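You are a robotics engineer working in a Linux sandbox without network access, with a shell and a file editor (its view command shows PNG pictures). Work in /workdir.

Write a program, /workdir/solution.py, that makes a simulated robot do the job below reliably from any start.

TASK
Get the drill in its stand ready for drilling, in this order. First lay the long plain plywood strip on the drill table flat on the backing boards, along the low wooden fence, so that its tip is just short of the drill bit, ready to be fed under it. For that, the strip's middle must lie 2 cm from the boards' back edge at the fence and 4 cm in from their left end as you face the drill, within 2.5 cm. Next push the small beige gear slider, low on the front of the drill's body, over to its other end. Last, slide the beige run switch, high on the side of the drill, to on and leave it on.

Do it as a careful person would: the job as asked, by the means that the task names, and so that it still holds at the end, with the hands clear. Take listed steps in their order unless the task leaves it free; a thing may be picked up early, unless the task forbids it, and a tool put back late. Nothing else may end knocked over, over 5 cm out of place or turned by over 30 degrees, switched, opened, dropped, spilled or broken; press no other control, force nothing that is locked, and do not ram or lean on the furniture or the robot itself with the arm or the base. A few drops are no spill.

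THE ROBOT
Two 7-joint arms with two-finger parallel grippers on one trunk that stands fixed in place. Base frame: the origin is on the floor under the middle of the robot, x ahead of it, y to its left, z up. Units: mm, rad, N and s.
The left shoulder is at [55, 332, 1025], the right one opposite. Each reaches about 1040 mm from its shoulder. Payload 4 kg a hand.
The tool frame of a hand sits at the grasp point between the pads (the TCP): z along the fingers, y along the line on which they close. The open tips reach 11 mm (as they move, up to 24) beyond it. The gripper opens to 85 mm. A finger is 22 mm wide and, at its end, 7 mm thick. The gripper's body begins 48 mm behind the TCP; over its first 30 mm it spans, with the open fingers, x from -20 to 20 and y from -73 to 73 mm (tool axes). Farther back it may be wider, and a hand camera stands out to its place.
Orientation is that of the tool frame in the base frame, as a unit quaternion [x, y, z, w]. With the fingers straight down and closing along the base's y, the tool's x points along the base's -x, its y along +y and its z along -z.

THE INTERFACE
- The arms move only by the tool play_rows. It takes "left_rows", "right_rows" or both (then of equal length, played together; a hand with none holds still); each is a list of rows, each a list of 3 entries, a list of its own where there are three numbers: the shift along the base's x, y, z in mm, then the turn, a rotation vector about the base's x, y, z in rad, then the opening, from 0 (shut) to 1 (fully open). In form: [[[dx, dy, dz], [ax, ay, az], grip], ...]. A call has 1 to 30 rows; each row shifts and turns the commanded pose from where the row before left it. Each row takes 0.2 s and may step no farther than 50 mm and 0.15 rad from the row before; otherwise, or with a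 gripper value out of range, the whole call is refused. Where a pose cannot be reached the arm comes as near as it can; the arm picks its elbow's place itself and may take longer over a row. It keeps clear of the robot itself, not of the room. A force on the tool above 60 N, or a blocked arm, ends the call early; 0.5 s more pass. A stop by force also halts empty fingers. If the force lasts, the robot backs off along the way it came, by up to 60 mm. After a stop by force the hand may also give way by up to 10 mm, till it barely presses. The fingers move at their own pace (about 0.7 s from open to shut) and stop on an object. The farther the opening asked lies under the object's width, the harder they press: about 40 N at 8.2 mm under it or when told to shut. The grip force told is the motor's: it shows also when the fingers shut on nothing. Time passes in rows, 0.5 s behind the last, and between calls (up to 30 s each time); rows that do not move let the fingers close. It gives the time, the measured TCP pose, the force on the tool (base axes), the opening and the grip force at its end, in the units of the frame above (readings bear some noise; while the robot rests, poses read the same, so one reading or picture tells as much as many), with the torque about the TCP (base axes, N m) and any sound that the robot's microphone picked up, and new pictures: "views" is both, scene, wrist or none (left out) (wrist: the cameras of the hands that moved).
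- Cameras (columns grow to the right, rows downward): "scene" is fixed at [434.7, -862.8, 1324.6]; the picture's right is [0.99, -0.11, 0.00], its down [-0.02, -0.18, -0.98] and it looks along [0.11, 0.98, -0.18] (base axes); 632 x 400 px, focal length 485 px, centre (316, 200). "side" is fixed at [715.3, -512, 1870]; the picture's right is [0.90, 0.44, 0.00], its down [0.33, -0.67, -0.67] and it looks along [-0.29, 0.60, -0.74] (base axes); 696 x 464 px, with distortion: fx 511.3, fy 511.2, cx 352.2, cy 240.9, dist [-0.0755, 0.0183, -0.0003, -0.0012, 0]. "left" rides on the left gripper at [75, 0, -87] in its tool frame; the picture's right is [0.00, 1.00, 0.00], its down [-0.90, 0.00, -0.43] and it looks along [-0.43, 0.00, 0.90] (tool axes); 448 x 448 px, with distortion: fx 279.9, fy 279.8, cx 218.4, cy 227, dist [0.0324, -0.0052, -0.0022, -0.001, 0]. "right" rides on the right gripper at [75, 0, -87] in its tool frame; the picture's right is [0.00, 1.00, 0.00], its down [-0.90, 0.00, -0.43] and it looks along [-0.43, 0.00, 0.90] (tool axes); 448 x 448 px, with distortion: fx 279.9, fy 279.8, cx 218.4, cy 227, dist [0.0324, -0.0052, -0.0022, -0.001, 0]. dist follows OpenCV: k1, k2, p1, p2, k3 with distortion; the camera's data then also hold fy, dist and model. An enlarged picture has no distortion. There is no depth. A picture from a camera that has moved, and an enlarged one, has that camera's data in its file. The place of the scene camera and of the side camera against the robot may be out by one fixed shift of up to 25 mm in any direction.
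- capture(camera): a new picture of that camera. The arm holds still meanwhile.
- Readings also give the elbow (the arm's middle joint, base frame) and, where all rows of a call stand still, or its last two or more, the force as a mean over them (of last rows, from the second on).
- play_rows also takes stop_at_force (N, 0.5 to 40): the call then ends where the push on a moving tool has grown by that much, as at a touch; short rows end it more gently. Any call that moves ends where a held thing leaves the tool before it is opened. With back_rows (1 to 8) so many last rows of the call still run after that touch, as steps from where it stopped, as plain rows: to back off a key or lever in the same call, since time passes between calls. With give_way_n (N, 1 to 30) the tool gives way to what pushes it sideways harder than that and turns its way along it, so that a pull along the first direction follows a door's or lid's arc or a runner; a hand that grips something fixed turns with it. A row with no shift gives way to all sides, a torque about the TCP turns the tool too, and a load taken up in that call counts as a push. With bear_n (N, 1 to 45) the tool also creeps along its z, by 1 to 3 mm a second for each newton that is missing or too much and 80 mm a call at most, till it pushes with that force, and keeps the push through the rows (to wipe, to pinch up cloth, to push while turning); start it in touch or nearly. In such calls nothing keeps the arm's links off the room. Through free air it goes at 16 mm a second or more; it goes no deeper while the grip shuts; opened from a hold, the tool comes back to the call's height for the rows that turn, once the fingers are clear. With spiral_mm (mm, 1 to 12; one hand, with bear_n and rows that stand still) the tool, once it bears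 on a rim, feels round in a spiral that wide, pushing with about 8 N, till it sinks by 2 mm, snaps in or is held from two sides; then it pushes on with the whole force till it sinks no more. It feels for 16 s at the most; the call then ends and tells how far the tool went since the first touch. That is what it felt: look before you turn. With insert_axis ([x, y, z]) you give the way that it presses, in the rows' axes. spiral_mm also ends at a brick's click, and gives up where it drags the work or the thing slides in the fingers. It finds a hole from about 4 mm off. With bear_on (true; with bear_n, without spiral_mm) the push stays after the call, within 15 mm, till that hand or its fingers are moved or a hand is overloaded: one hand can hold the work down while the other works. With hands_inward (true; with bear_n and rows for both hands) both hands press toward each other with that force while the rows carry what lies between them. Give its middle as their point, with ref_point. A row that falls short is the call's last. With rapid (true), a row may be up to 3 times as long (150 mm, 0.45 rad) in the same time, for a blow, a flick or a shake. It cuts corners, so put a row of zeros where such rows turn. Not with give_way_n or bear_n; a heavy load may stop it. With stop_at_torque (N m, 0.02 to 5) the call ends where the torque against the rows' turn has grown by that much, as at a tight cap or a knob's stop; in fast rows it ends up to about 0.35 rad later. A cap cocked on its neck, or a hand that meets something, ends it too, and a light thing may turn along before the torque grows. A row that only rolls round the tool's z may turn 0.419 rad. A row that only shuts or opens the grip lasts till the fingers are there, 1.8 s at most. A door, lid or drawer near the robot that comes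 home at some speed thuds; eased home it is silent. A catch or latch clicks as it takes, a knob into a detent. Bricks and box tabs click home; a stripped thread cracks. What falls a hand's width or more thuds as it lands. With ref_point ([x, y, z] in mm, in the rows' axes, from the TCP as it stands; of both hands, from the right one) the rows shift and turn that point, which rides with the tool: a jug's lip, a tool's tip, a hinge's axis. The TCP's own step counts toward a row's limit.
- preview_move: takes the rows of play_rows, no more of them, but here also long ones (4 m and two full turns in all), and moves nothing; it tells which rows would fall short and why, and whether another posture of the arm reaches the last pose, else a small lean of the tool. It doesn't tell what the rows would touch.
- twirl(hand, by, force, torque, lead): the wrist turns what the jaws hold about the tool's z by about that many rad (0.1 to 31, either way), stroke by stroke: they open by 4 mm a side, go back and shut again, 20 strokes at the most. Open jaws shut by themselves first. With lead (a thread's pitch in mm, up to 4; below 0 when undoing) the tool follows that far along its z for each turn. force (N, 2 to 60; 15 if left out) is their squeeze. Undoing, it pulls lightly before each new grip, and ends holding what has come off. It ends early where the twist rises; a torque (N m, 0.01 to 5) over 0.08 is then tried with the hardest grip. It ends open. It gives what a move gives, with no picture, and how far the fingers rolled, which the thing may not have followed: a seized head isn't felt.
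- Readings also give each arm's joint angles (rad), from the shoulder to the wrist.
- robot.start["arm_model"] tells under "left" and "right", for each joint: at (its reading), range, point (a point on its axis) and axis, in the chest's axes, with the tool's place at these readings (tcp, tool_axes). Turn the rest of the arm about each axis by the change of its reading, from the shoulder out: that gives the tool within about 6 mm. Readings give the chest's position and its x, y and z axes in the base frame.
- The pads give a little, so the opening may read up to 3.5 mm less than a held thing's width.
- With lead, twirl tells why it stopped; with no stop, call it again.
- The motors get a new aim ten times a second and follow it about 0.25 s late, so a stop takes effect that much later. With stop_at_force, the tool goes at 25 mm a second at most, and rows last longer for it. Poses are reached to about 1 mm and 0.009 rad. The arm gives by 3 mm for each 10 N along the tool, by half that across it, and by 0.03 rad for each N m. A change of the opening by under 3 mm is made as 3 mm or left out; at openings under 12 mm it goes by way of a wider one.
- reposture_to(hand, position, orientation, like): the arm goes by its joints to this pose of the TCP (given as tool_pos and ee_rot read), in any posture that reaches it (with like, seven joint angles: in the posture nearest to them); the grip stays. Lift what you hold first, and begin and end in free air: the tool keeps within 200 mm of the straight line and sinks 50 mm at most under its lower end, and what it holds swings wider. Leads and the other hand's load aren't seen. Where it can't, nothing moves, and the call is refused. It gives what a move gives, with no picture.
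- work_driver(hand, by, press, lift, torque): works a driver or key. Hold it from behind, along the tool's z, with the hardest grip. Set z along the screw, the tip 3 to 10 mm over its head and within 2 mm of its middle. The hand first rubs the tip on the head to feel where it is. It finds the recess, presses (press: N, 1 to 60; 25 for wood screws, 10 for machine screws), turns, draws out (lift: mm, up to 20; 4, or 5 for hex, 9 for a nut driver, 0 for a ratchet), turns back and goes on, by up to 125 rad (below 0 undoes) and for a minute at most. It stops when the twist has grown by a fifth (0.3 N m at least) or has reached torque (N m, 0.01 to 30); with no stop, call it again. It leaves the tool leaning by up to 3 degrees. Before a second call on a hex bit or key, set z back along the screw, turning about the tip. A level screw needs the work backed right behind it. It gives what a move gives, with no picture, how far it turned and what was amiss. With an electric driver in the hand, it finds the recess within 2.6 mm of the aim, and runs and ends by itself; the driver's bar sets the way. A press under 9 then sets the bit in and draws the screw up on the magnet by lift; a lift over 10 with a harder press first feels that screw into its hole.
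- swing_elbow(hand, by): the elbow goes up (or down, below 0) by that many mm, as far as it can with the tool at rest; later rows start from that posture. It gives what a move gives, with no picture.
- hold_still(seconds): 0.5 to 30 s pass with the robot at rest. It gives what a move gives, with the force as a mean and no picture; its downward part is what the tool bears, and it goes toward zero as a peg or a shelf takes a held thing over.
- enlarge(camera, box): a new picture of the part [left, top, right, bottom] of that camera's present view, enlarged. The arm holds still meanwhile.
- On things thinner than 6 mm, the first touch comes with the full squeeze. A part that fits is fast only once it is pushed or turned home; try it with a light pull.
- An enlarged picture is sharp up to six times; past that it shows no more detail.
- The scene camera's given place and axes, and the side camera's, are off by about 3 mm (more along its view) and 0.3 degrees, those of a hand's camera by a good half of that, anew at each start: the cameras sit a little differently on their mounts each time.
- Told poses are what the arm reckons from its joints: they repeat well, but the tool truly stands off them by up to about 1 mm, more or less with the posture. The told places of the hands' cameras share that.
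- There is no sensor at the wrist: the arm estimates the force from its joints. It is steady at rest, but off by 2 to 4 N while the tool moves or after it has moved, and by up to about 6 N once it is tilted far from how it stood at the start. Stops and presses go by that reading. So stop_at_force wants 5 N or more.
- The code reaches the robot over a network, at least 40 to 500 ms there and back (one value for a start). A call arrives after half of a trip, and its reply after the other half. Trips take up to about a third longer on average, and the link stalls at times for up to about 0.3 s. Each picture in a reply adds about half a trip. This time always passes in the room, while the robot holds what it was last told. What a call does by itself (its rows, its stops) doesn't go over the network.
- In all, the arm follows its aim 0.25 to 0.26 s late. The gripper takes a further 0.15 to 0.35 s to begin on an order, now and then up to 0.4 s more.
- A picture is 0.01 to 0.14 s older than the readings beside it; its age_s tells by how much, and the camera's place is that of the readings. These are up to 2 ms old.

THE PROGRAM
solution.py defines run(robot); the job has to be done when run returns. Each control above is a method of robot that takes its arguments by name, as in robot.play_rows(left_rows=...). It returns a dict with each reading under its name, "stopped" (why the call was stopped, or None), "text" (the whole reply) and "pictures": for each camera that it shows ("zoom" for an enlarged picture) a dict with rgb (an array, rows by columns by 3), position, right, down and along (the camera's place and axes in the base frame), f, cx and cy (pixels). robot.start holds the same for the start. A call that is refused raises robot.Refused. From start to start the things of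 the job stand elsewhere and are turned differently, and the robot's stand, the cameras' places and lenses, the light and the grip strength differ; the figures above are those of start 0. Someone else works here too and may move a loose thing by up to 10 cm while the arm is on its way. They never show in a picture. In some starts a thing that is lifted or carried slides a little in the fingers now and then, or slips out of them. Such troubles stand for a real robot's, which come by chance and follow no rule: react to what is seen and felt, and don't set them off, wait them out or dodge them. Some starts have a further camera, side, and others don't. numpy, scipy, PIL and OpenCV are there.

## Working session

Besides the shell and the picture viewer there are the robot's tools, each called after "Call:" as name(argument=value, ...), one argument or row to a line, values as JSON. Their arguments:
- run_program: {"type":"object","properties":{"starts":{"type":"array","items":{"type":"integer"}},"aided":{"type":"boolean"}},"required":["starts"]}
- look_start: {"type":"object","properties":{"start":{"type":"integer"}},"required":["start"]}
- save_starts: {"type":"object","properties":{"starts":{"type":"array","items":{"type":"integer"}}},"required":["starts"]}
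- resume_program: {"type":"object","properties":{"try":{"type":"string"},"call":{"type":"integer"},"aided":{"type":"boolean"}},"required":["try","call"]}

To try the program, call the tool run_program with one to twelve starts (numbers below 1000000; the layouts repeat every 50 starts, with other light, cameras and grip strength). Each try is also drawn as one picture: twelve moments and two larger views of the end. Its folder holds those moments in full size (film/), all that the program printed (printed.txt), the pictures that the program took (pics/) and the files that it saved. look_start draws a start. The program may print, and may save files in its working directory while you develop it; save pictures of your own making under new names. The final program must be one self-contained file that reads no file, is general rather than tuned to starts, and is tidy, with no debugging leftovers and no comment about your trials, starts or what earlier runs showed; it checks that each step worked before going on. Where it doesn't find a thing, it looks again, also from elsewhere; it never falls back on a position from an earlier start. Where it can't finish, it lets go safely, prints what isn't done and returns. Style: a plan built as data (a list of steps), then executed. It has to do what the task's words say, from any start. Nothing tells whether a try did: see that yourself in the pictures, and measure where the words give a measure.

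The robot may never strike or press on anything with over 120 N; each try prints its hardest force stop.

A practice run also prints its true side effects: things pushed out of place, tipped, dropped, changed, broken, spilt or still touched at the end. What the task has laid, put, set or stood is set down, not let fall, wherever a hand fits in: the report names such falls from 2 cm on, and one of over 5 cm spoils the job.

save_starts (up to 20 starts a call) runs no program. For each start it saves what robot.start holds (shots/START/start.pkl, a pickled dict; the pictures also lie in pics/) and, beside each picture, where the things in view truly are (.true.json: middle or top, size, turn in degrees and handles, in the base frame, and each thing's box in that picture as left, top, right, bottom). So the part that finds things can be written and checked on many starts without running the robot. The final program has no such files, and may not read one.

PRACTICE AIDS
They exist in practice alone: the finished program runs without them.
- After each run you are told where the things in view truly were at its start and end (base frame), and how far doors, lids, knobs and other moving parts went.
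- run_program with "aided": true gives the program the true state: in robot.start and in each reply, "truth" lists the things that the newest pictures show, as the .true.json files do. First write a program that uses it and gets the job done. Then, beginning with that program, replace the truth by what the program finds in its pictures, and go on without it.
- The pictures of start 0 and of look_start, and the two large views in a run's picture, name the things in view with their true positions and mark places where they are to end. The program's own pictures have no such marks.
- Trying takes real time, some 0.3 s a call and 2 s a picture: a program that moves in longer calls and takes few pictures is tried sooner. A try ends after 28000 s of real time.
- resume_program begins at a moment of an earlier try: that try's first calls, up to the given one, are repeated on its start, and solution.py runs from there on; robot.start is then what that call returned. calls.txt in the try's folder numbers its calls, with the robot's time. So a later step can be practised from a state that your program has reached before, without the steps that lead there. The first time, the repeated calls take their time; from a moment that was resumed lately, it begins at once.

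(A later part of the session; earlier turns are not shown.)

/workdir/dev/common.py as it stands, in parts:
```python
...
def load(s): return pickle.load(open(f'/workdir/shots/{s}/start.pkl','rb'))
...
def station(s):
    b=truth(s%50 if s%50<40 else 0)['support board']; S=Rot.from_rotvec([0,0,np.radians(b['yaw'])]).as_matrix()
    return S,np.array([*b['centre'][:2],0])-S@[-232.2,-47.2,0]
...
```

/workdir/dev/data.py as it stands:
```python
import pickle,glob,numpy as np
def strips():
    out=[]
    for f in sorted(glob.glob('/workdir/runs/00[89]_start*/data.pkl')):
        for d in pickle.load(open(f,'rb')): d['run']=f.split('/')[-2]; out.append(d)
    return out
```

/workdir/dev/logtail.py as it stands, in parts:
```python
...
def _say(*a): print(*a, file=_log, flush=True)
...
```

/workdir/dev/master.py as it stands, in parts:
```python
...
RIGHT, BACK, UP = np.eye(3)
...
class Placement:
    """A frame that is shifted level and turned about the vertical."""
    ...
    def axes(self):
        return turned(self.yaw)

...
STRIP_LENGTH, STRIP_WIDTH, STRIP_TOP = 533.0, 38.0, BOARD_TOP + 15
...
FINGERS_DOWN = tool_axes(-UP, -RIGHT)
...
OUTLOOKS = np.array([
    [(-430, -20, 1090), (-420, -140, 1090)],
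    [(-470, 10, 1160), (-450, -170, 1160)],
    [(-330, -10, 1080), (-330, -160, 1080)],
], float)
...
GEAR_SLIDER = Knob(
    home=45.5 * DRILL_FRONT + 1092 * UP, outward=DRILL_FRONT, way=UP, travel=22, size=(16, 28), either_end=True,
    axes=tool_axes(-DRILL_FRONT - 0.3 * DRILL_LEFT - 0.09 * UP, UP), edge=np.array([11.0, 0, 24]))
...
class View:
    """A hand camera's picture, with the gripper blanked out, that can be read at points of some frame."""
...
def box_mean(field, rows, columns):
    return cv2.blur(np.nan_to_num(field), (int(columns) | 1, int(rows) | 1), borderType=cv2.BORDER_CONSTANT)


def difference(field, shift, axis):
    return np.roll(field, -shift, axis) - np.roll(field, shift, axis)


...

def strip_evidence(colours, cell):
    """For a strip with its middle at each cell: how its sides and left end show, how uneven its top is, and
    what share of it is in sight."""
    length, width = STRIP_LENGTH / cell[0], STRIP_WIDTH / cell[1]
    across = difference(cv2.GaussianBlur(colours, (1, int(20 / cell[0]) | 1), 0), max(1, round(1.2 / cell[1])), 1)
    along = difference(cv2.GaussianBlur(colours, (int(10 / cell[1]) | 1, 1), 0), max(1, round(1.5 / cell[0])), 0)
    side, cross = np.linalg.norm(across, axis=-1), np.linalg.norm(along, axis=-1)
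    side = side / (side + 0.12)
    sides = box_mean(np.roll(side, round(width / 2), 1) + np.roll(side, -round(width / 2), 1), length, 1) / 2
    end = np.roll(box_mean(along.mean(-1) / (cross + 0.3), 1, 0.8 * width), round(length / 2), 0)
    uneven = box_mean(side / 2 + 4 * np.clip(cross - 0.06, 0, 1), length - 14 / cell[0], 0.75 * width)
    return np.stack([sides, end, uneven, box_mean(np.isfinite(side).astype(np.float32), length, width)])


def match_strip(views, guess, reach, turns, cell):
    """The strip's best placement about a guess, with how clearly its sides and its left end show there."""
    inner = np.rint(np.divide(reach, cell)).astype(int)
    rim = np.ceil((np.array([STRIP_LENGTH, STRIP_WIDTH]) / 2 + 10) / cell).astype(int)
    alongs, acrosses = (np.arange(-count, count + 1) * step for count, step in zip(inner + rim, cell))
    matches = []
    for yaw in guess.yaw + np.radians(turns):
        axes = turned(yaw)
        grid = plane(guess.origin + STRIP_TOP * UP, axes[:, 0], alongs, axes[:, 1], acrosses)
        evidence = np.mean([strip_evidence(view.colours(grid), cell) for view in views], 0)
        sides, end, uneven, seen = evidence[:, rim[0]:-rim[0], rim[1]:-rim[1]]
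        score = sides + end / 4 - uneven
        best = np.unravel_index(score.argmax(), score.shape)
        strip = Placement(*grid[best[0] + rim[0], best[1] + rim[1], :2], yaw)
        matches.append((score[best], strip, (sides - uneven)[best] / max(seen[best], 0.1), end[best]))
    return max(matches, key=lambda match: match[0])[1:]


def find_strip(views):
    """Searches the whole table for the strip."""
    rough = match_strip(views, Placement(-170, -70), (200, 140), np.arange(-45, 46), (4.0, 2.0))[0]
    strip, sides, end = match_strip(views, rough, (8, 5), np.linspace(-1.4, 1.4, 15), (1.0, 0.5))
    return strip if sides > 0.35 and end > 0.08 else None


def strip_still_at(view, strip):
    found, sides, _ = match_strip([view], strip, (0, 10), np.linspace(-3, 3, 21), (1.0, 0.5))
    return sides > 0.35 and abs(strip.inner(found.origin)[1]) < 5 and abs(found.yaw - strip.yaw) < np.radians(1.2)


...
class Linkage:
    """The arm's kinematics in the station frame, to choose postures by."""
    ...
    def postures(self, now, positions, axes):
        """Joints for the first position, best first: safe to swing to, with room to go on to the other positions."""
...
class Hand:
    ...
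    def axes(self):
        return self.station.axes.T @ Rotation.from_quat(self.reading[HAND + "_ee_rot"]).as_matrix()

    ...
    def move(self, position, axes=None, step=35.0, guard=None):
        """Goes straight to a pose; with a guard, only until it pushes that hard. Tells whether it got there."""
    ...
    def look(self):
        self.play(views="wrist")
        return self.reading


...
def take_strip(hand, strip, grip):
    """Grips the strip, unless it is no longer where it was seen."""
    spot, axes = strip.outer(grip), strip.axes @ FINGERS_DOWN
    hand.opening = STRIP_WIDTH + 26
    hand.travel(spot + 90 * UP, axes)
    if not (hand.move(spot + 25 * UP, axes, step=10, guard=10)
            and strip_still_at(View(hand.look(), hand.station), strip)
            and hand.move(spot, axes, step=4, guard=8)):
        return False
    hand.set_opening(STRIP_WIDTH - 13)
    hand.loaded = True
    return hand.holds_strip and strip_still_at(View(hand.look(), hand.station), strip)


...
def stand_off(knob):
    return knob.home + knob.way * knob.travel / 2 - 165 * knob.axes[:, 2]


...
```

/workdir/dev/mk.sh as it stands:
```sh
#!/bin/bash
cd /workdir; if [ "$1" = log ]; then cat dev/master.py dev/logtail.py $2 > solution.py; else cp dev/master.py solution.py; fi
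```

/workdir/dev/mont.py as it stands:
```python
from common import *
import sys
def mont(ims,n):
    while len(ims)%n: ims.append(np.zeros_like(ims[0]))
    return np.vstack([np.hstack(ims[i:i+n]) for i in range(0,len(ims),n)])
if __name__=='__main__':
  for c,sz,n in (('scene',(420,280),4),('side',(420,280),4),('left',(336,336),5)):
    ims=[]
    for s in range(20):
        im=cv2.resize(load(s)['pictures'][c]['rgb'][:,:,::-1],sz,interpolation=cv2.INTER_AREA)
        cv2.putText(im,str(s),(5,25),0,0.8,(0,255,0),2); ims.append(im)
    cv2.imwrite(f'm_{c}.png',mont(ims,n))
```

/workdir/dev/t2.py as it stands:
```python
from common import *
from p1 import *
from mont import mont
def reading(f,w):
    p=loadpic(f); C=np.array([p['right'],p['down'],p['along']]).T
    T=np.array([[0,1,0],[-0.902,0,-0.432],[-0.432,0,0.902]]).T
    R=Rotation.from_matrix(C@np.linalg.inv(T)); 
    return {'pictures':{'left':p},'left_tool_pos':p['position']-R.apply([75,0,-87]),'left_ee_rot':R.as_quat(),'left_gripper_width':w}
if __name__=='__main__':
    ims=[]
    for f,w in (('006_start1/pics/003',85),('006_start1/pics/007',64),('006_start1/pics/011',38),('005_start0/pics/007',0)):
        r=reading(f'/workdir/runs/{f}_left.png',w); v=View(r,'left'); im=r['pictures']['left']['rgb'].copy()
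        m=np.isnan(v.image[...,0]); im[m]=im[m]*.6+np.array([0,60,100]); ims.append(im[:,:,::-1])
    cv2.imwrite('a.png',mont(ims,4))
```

View /workdir/dev/show.png

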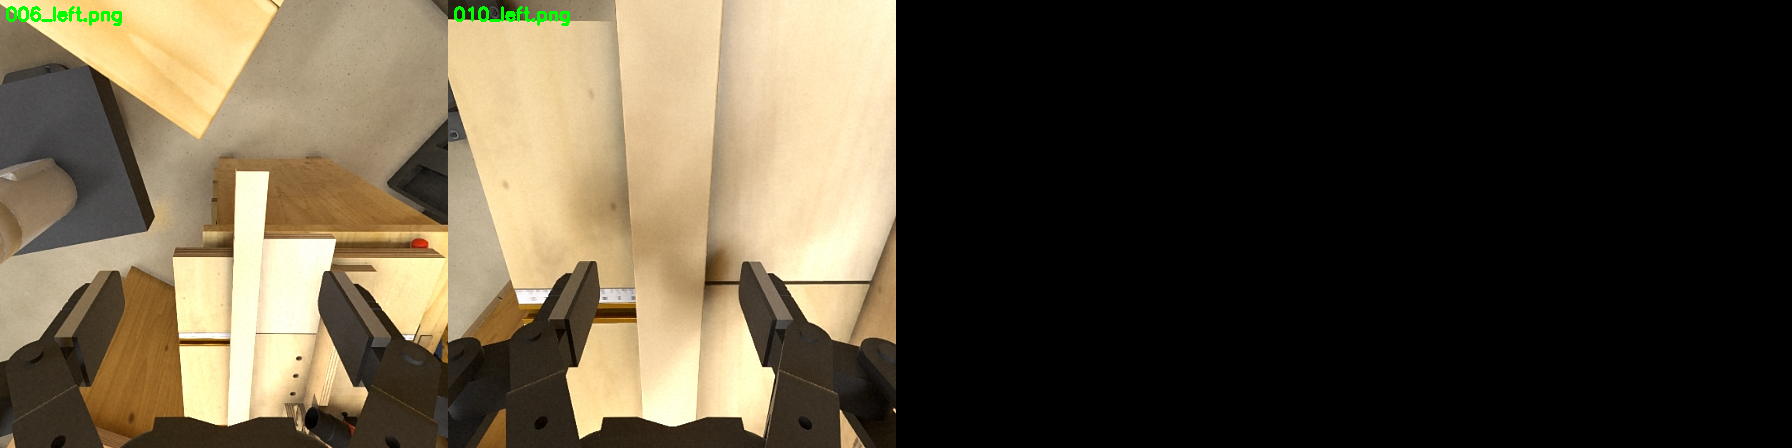

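```bash
cd /workdir/dev; cat > t7.py <<'E'
from master import *
import common as C, glob, json
from t2 import reading
for s in (1,2,3,4,5,6,7,8,9,11,12,13):
    d=f'/workdir/runs/006_start{s}'; j=json.load(open(d+'/station.json')); S=np.array(j['S']); st=Placement(*j['o'][:2],np.arctan2(S[1,0],S[0,0]))
    fs=sorted(glob.glob(d+'/pics/*_left.png')); out=''
    for i,w in ((5,64),(6,64),(7,38)):
        v=View(reading(fs[i],w),st); q,sd,e=match_strip([v],Placement(-148,-99),(0,10),np.linspace(-3,3,21),(1,.5))
        o=max(match_strip([v],Placement(-148,-99+dy,np.radians(a)),(0,5),np.linspace(-1.2,1.2,9),(1,.5))[1] for dy,a in ((15,0),(-15,0),(38,0),(-38,0),(0,6),(0,-6)))
        out+=' | %5.1f %4.1f %.2f off %.2f'%(q.y+99,np.degrees(q.yaw),sd,o)
    print(s,out)
E
python t7.py
```

```text
1  |   0.5  0.0 0.74 off 0.25 |   0.5  0.0 0.60 off 0.23 |  -0.5  0.3 0.10 off 0.27
2  |   0.5  0.0 0.74 off 0.25 |   0.5  0.0 0.61 off 0.26 |  -0.5 -0.6 0.08 off 0.25
3  |  -1.0 -0.3 0.66 off 0.25 |  -0.5  0.3 0.48 off 0.20 |  -2.5 -1.5 0.02 off 0.27
4  |   0.5  0.0 0.75 off 0.26 |   0.5 -0.3 0.60 off 0.23 |   2.0  1.2 0.07 off 0.26
5  |   1.0 -0.3 0.74 off 0.24 |   0.0 -0.3 0.60 off 0.25 |   1.0  0.0 0.10 off 0.25
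6  |   0.0  0.0 0.71 off 0.23 |   0.0  0.0 0.54 off 0.19 |   0.0 -0.3 0.04 off 0.26
7  |   1.0  0.0 0.69 off 0.25 |   1.5  0.6 0.51 off 0.22 |   1.0  0.0 0.02 off 0.26
8  |   1.5  0.0 0.70 off 0.24 |   1.5  0.0 0.55 off 0.25 |   2.5  0.6 0.03 off 0.24
9  |  -3.0  0.0 0.58 off 0.22 |  -2.5  0.6 0.34 off 0.16 |  -7.0 -3.0 -0.06 off 0.25
11  |   3.0  0.0 0.63 off 0.21 |   2.5  0.0 0.42 off 0.24 |   1.5  0.3 -0.07 off 0.25
12  |   0.0  0.0 0.69 off 0.23 |   0.0  0.0 0.58 off 0.22 |  -0.5  0.0 0.07 off 0.26
13  |  -1.0  0.0 0.61 off 0.22 |  -0.5  0.3 0.50 off 0.19 |  -3.5 -1.2 0.00 off 0.26
```

```bash
cd /workdir/dev; python - <<'E'
s=open('master.py').read()
a=s.index('def strip_evidence'); b=s.index('def match_strip')
s=s[:a]+'''def strip_evidence(colours, cell):
    """For a strip with its middle at each cell: how strongly its front, back and left edges show, how strongly
    edges along it and across it show on its top, and what share of it is in sight."""
    length, width = STRIP_LENGTH / cell[0], STRIP_WIDTH / cell[1]
    across = difference(cv2.GaussianBlur(colours, (1, int(20 / cell[0]) | 1), 0), max(1, round(1.2 / cell[1])), 1)
    along = difference(cv2.GaussianBlur(colours, (int(10 / cell[1]) | 1, 1), 0), max(1, round(1.5 / cell[0])), 0)
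    side, cross = np.linalg.norm(across, axis=-1), np.linalg.norm(along, axis=-1)
    sides = box_mean(side / (side + 0.12), length, 1)
    ends = box_mean(along.mean(-1) / (cross + 0.3), 1, 0.8 * width)
    return np.stack([
        np.roll(sides, round(width / 2), 1),
        np.roll(sides, -round(width / 2), 1),
        np.roll(ends, round(length / 2), 0),
        box_mean(sides, 1, 0.75 * width),
        box_mean(np.clip(cross - 0.06, 0, 1), length - 14 / cell[0], 0.75 * width),
        box_mean(np.isfinite(side).astype(np.float32), length, width),
    ])


'''+s[b:]
s=s.replace('''        sides, end, uneven, seen = evidence[:, rim[0]:-rim[0], rim[1]:-rim[1]]
        score = sides + end / 4 - uneven
''','''        front, back, end, grain, crossed, seen = evidence[:, rim[0]:-rim[0], rim[1]:-rim[1]]
        score = (front + back - grain) / 2 + end / 4 - 4 * crossed
        sides = (np.minimum(front, back) - grain) / np.maximum(seen, 0.1)
''').replace("(sides - uneven)[best] / max(seen[best], 0.1)","sides[best]")
s=s.replace('''    if not (hand.move(spot + 25 * UP, axes, step=10, guard=10)
            and strip_still_at(View(hand.look(), hand.station), strip)
            and hand.move(spot, axes, step=4, guard=8)):
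        return False
''','''    for height in (25, 0):
        if not hand.move(spot + height * UP, axes, step=5, guard=8):
            return False
        if not strip_still_at(View(hand.look(), hand.station), strip):
            return False
''').replace("return hand.holds_strip and strip_still_at(View(hand.look(), hand.station), strip)","return hand.holds_strip")
open('master.py','w').write(s)
E
python t7.py; cat > t8.py <<'E'
from master import *
import data, common as C, glob, json
from t2 import reading
D=data.strips(); out=[]
for i,d in enumerate(D):
    if d['tag']!='A': continue
    st=Placement(*d['station']); V=[View(e['reading'],st) for e in D[i:i+2]]
    r=match_strip(V,Placement(-170,-70),(200,140),np.arange(-45,46),(4.,2.))[0]; p,s,e=match_strip(V,r,(8,5),np.linspace(-1.4,1.4,15),(1,.5)); c,a=d['strip']
    n=match_strip([View(D[i+2]['reading'],st)],p,(0,10),np.linspace(-3,3,21),(1,.5))[1] if i+2<len(D) and D[i+2]['tag']=='N' else np.nan
    w=match_strip(V,Placement(p.x,p.y+(38 if p.y<-70 else -38),p.yaw),(60,15),np.linspace(-3,3,7),(4,2))
    out.append([p.x-c[0],p.y-c[1],np.degrees(p.yaw)-a,s,e,n,w[1]])
out=np.array(out); np.set_printoptions(precision=2,suppress=True); print(np.nanmin(out,0),np.nanmedian(out,0),np.nanmax(out,0),sep='\n')
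for s in (1,2,3,4,5,6,7,8,9,11,12,13):
    d=f'/workdir/runs/006_start{s}'; j=json.load(open(d+'/station.json')); S=np.array(j['S']); st=Placement(*j['o'][:2],np.arctan2(S[1,0],S[0,0]))
    fs=sorted(glob.glob(d+'/pics/*_left.png')); V=[View(reading(f,85),st) for f in fs[-2:]]
    r=match_strip(V,Placement(-170,-70),(200,140),np.arange(-45,46),(4.,2.))[0]; p,sd,e=match_strip(V,r,(8,5),np.linspace(-1.4,1.4,15),(1,.5))
    print(s,'%.1f %.1f %.1f  %.2f %.2f'%(p.x,p.y,np.degrees(p.yaw),sd,e))
E
python t8.py
```

```text
1  |   0.5  0.0 0.68 off 0.14 |   0.5  0.0 0.59 off 0.17 |  -2.0 -1.2 0.13 off 0.03
2  |   0.5  0.3 0.68 off 0.14 |   1.0  0.3 0.59 off 0.16 |  -1.0 -1.2 0.13 off 0.03
3  |  -1.0 -0.3 0.56 off 0.15 |  -0.5  0.3 0.49 off 0.16 |  -4.0 -3.0 0.04 off 0.05
4  |   0.5  0.0 0.69 off 0.15 |   0.5 -0.3 0.60 off 0.14 |   2.5  1.5 0.15 off 0.04
5  |   1.0 -0.3 0.69 off 0.16 |   0.0 -0.3 0.58 off 0.18 |   2.0  0.3 0.14 off 0.04
6  |   0.0  0.0 0.66 off 0.13 |   0.0  0.0 0.57 off 0.18 |  -3.5 -3.0 0.06 off 0.02
7  |   1.0  0.0 0.62 off 0.16 |   1.5  0.6 0.49 off 0.18 |   8.5  3.0 -0.00 off 0.06
8  |   1.5  0.0 0.65 off 0.15 |   1.5  0.0 0.57 off 0.19 |   2.5  0.3 0.10 off 0.02
9  |  -3.0  0.0 0.53 off 0.17 |  -2.5  0.6 0.46 off 0.17 |  -7.0 -3.0 0.01 off -0.01
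11  |   3.0  0.0 0.54 off 0.15 |   2.5  0.0 0.52 off 0.17 |   2.5  0.9 0.00 off -0.00
12  |   0.0  0.0 0.63 off 0.13 |   0.0  0.0 0.57 off 0.12 |  -2.0 -1.2 0.11 off 0.04
13  |  -1.0  0.0 0.50 off 0.15 |  -0.5  0.3 0.51 off 0.18 |  -5.0 -2.4 0.01 off 0.03
[-3.31 -4.08 -0.6   0.48  0.38  0.38 -0.14]
[ 0.43 -0.3   0.    0.61  0.45  0.51 -0.07]
[2.92 1.29 0.6  0.74 0.47 0.64 0.05]
1 -279.0 -4.5 0.2  0.73 0.21
2 -277.0 -2.0 0.0  0.75 0.21
3 -276.0 -6.5 -0.4  0.70 0.20
4 -279.0 -2.0 0.2  0.73 0.20
5 -182.0 -83.5 -0.2  0.66 0.43
6 -280.0 -4.5 0.2  0.71 0.21
7 -275.0 -1.5 0.2  0.67 0.20
8 -279.0 -1.5 0.0  0.72 0.20
9 -276.0 -7.0 0.0  0.70 0.20
11 -278.0 -1.0 0.4  0.71 0.20
12 -282.0 -5.5 0.0  0.68 0.20
13 -276.0 -5.5 -0.2  0.73 0.20
```

```bash
cd /workdir; sed -i 's/sides > 0.35/sides > 0.28/' dev/master.py; dev/mk.sh log
```

```text
(no output)
```

Call:
run_program(
  starts=[41],
)

```text
start 41: the program ran to its end; ended at 64 s after 31 calls; force stops 0; side effects: none; picture: runs/011_start41/film.png
truly, at the start (base frame, mm): plywood strip middle [600.0, 190.0, 850.0], turned -57.0 degrees; support board middle [597.0, 289.0, 834.0], turned -57.0 degrees; gear slider middle [741.0, 84.0, 1091.0], slid to -0.0 (shut 0.0, open 22.0); clear case lid middle [188.0, 696.0, 1015.0], turned to 0.0 degrees (shut 0.0, open 120.0); wooden roller middle [40.0, 510.0, 910.0], turned -31.0 degrees; wooden roller middle [80.0, 575.0, 910.0], turned -21.0 degrees
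truly, at the end (base frame, mm): plywood strip middle [605.0, 352.0, 850.0], turned -56.0 degrees; support board middle [597.0, 289.0, 834.0], turned -57.0 degrees; gear slider middle [741.0, 84.0, 1091.0], slid to -0.0 (shut 0.0, open 22.0); clear case lid middle [188.0, 696.0, 1015.0], turned to 0.0 degrees (shut 0.0, open 120.0); disc sander middle [240.0, 780.0, 1177.0], turned -90.0 degrees; orange clamp lever middle [822.0, 257.0, 1104.0], turned to -0.0 degrees (shut 0.0, open 80.0); electric drill middle [789.0, 163.0, 1120.0], slid to -0.0 (shut 0.0, open 48.0); drill trigger middle [798.0, 179.0, 1243.0], slid to -0.0 (shut 0.0, open 7.0)
truly, parts that move: gear slider slides from 0 (shut) to 22 (open) mm: -0 at the start, -0 to -0 on the way, -0 at the end; clear case lid turns from 0 (shut) to 120 (open) degrees: 0 at the start, 0 to 0 on the way, 0 at the end; orange clamp lever turns from 0 (shut) to 80 (open) degrees: -0 at the start, -0 to -0 on the way, -0 at the end; electric drill slides from 0 (shut) to 48 (open) mm: -0 at the start, -0 to -0 on the way, -0 at the end; drill trigger slides from 0 (shut) to 7 (open) mm: -0 at the start, -0 to -0 on the way, -0 at the end; boom crank turns from 0 (shut) to 280 (open) degrees: -0 at the start, -0 to -0 on the way, -0 at the end; chuck sleeve turns from 0 (shut) to 180 (open) degrees: 0 at the start, 0 to 0 on the way, 0 at the end; drill chuck turns from 0 (shut) to 360 (open) degrees: 0 at the start, 0 to 0 on the way, 0 at the end
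Not done (the arm has no safe posture for it): push the gear slider to its other end; slide the run switch to on.
```

```bash
cd /workdir; cat runs/011_start41/log.txt; cat runs/011_start41/calls.txt | tail -8; cd dev; cat > t9.py <<'E'
from master import *
import common as C
st=C.load(8); S,o=C.station(8); L=Linkage(st,Placement(o[0],o[1],np.arctan2(S[1,0],S[0,0])))
now=L.postures(np.array(st['left_joint angles']),OUTLOOKS[0][::-1],FINGERS_DOWN)[0]
k=GEAR_SLIDER; ends=[k.home+k.way*a-k.axes@k.edge for a in(-25,k.travel)]
print(k.axes.round(2),stand_off(k),ends); print(len(L.postures(now,[stand_off(k)-25*k.axes[:,2],*ends],k.axes)))
E
python t9.py
```

```text
station 4.8 (764.1 118.8 -56.83)
swing [0.375, 0.129, 0.646, 1.6, -0.077, 1.44, -1.873] 15.4
 move [-430.  -20. 1090.] err [-0.6  0.1 -1.1] g None ok F [-0.1 -0.1 -1.5] w 85.1 t 16.9
 move [-420. -140. 1090.] err [-0.  -0.3  0.7] g None ok F [-0.7  1.4 -1.1] w 85.1 t 19.4
station 6.8 (762.4 121.4 -56.57)
strip (-148.0 -99.0 -0.20) 0.75 0.48
grip -25.0
 move [-173.   -98.9  958. ] err [-1.2  0.6  0.5] g None ok F [-1.5  1.6 -1.6] w 64.3 t 24.8
 move [-173.   -98.9  893. ] err [ 0.9 -0.5 -0.6] g 8 ok F [ 0.4  2.2 -0.7] w 64.3 t 28.3
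near (-148.0 -100.0 -0.50) 0.57 0.00
 move [-173.   -98.9  868. ] err [0.6 0.1 0.4] g 8 ok F [-0.3  0.8 -0.7] w 64.3 t 32.1
near (-148.0 -99.5 -0.50) 0.55 0.00
 move [-173.   -98.9  879. ] err [-0.4  0.2 -0.1] g 8 ok F [-0.1  0.4 -3.1] w 38.1 t 36.1
 move [-173.   -98.9  879. ] err [ 0.6  0.3 -0.1] g 8 ok F [ 0.1  0.7 -3.1] w 38.1 t 37.0
 move [-314.8  -45.   879. ] err [-1.1 -0.6  0. ] g 8 ok F [ 1.6  1.2 -3.2] w 38.1 t 44.6
 move [-314.8   -3.2  879. ] err [ 0.   0.9 -0.4] g 8 ok F [-0.4  0.4 -4. ] w 38.1 t 47.1
 move [-304.8   -3.2  872. ] err [ 0.3 -1.3 -0.8] g 8 ok F [-0.2  0.7 -3.2] w 38.1 t 48.4
 move [-304.5   -4.5  867. ] err [-0.1  0.4  1.6] g 6 ok F [-0.2  0.  -1.3] w 38.1 t 49.8
 move [-305.    -3.9  948.6] err [-0.2  0.3 -0.1] g None ok F [-1.2 -0.8 -1.2] w 54.4 t 53.4
 move [-430.  -20. 1090.] err [-0.8  0.6 -0.1] g None ok F [-0.5  1.1 -1.8] w 85.1 t 55.4
 move [-420. -140. 1090.] err [ 0.4 -0.7  0.2] g None ok F [ 0.8  1.5 -1.7] w 85.1 t 57.8
station 6.5 (762.3 121.4 -56.61)
strip (-279.0 -5.5 0.40) 0.72 0.41
 move [-419.7 -140.3 1170. ] err [-0.2 -0.2 -0.6] g None ok F [ 1.4  0.8 -3. ] w 85.1 t 63.5
18 49.8 s play_rows
19 51.5 s play_rows
20 53.4 s play_rows
21 55.4 s play_rows
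22 56.2 s play_rows
23 57.8 s play_rows
24 58.7 s play_rows
25 63.5 s play_rows
[[-0.01  0.99 -0.16]
 [ 0.08  0.16  0.98]
 [ 1.   -0.   -0.09]] [  46.24531411 -203.18567836 1117.17116347] [array([  23.87645427,  -65.45607575, 1058.10190531]), array([  23.87645427,  -65.45607575, 1105.10190531])]
17
```

```bash
cd /workdir; cat >> dev/logtail.py <<'E'
_postures = Linkage.postures
def postures(self, now, *a):
    r = _postures(self, now, *a); _say("postures", len(r), "from", now); return r
Linkage.postures = postures
_run = run
class _Spy:
    def __init__(s, r): s._r = r
    def __getattr__(s, n): return getattr(s._r, n)
    def reposture_to(s, **k):
        try: return s._r.reposture_to(**k)
        except s._r.Refused as e: _say("REFUSED", np.round(k["like"], 2), e); raise
def run(robot): _run(_Spy(robot))
E
dev/mk.sh log
```

```text
(no output)
```

Call:
run_program(
  starts=[41],
)

```text
start 41: the program ran to its end; ended at 64 s after 31 calls; force stops 0; side effects: none; picture: runs/012_start41/film.png
truly, at the start (base frame, mm): plywood strip middle [600.0, 190.0, 850.0], turned -57.0 degrees; support board middle [597.0, 289.0, 834.0], turned -57.0 degrees; gear slider middle [741.0, 84.0, 1091.0], slid to -0.0 (shut 0.0, open 22.0); clear case lid middle [188.0, 696.0, 1015.0], turned to 0.0 degrees (shut 0.0, open 120.0); wooden roller middle [40.0, 510.0, 910.0], turned -31.0 degrees; wooden roller middle [80.0, 575.0, 910.0], turned -21.0 degrees
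truly, at the end (base frame, mm): plywood strip middle [608.0, 351.0, 850.0], turned -57.0 degrees; support board middle [597.0, 289.0, 834.0], turned -57.0 degrees; gear slider middle [741.0, 84.0, 1091.0], slid to -0.0 (shut 0.0, open 22.0); clear case lid middle [188.0, 696.0, 1015.0], turned to 0.0 degrees (shut 0.0, open 120.0); disc sander middle [240.0, 780.0, 1177.0], turned -90.0 degrees; orange clamp lever middle [822.0, 257.0, 1104.0], turned to -0.0 degrees (shut 0.0, open 80.0); electric drill middle [789.0, 163.0, 1120.0], slid to -0.0 (shut 0.0, open 48.0); drill trigger middle [798.0, 179.0, 1243.0], slid to -0.0 (shut 0.0, open 7.0)
truly, parts that move: gear slider slides from 0 (shut) to 22 (open) mm: -0 at the start, -0 to -0 on the way, -0 at the end; clear case lid turns from 0 (shut) to 120 (open) degrees: 0 at the start, 0 to 0 on the way, 0 at the end; orange clamp lever turns from 0 (shut) to 80 (open) degrees: -0 at the start, -0 to -0 on the way, -0 at the end; electric drill slides from 0 (shut) to 48 (open) mm: -0 at the start, -0 to -0 on the way, -0 at the end; drill trigger slides from 0 (shut) to 7 (open) mm: -0 at the start, -0 to -0 on the way, -0 at the end; boom crank turns from 0 (shut) to 280 (open) degrees: -0 at the start, -0 to -0 on the way, -0 at the end; chuck sleeve turns from 0 (shut) to 180 (open) degrees: 0 at the start, 0 to 0 on the way, 0 at the end; drill chuck turns from 0 (shut) to 360 (open) degrees: 0 at the start, 0 to 0 on the way, 0 at the end
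Not done (the arm has no safe posture for it): push the gear slider to its other end; slide the run switch to on.
```

```bash
cd /workdir; tail -9 runs/012_start41/log.txt
```

```text
strip (-279.0 -4.0 0.20) 0.72 0.40
postures 25 from [ 0.281  0.119  0.539  1.604 -0.061  1.436 -1.89 ]
REFUSED [-1.87 -1.11 -2.44  0.82  0.87  1.5  -1.76] it found no way there; nothing moved
REFUSED [-1.86 -1.11 -2.4   0.82  0.83  1.49 -1.75] it found no way there; nothing moved
REFUSED [-1.85 -1.12 -2.38  0.82  0.82  1.48 -1.74] it found no way there; nothing moved
REFUSED [-1.78 -1.21 -2.03  0.81  0.5   1.4  -1.61] it found no way there; nothing moved
REFUSED [-1.89 -1.09 -2.52  0.82 -2.21 -1.52  1.36] it found no way there; nothing moved
REFUSED [-1.75 -1.27 -1.84  0.81  0.31  1.37 -1.53] it found no way there; nothing moved
 move [-420.  -139.1 1169.7] err [-0.  -0.8  0.1] g None ok F [-0.6  0.5 -2.5] w 85.1 t 64.2
```

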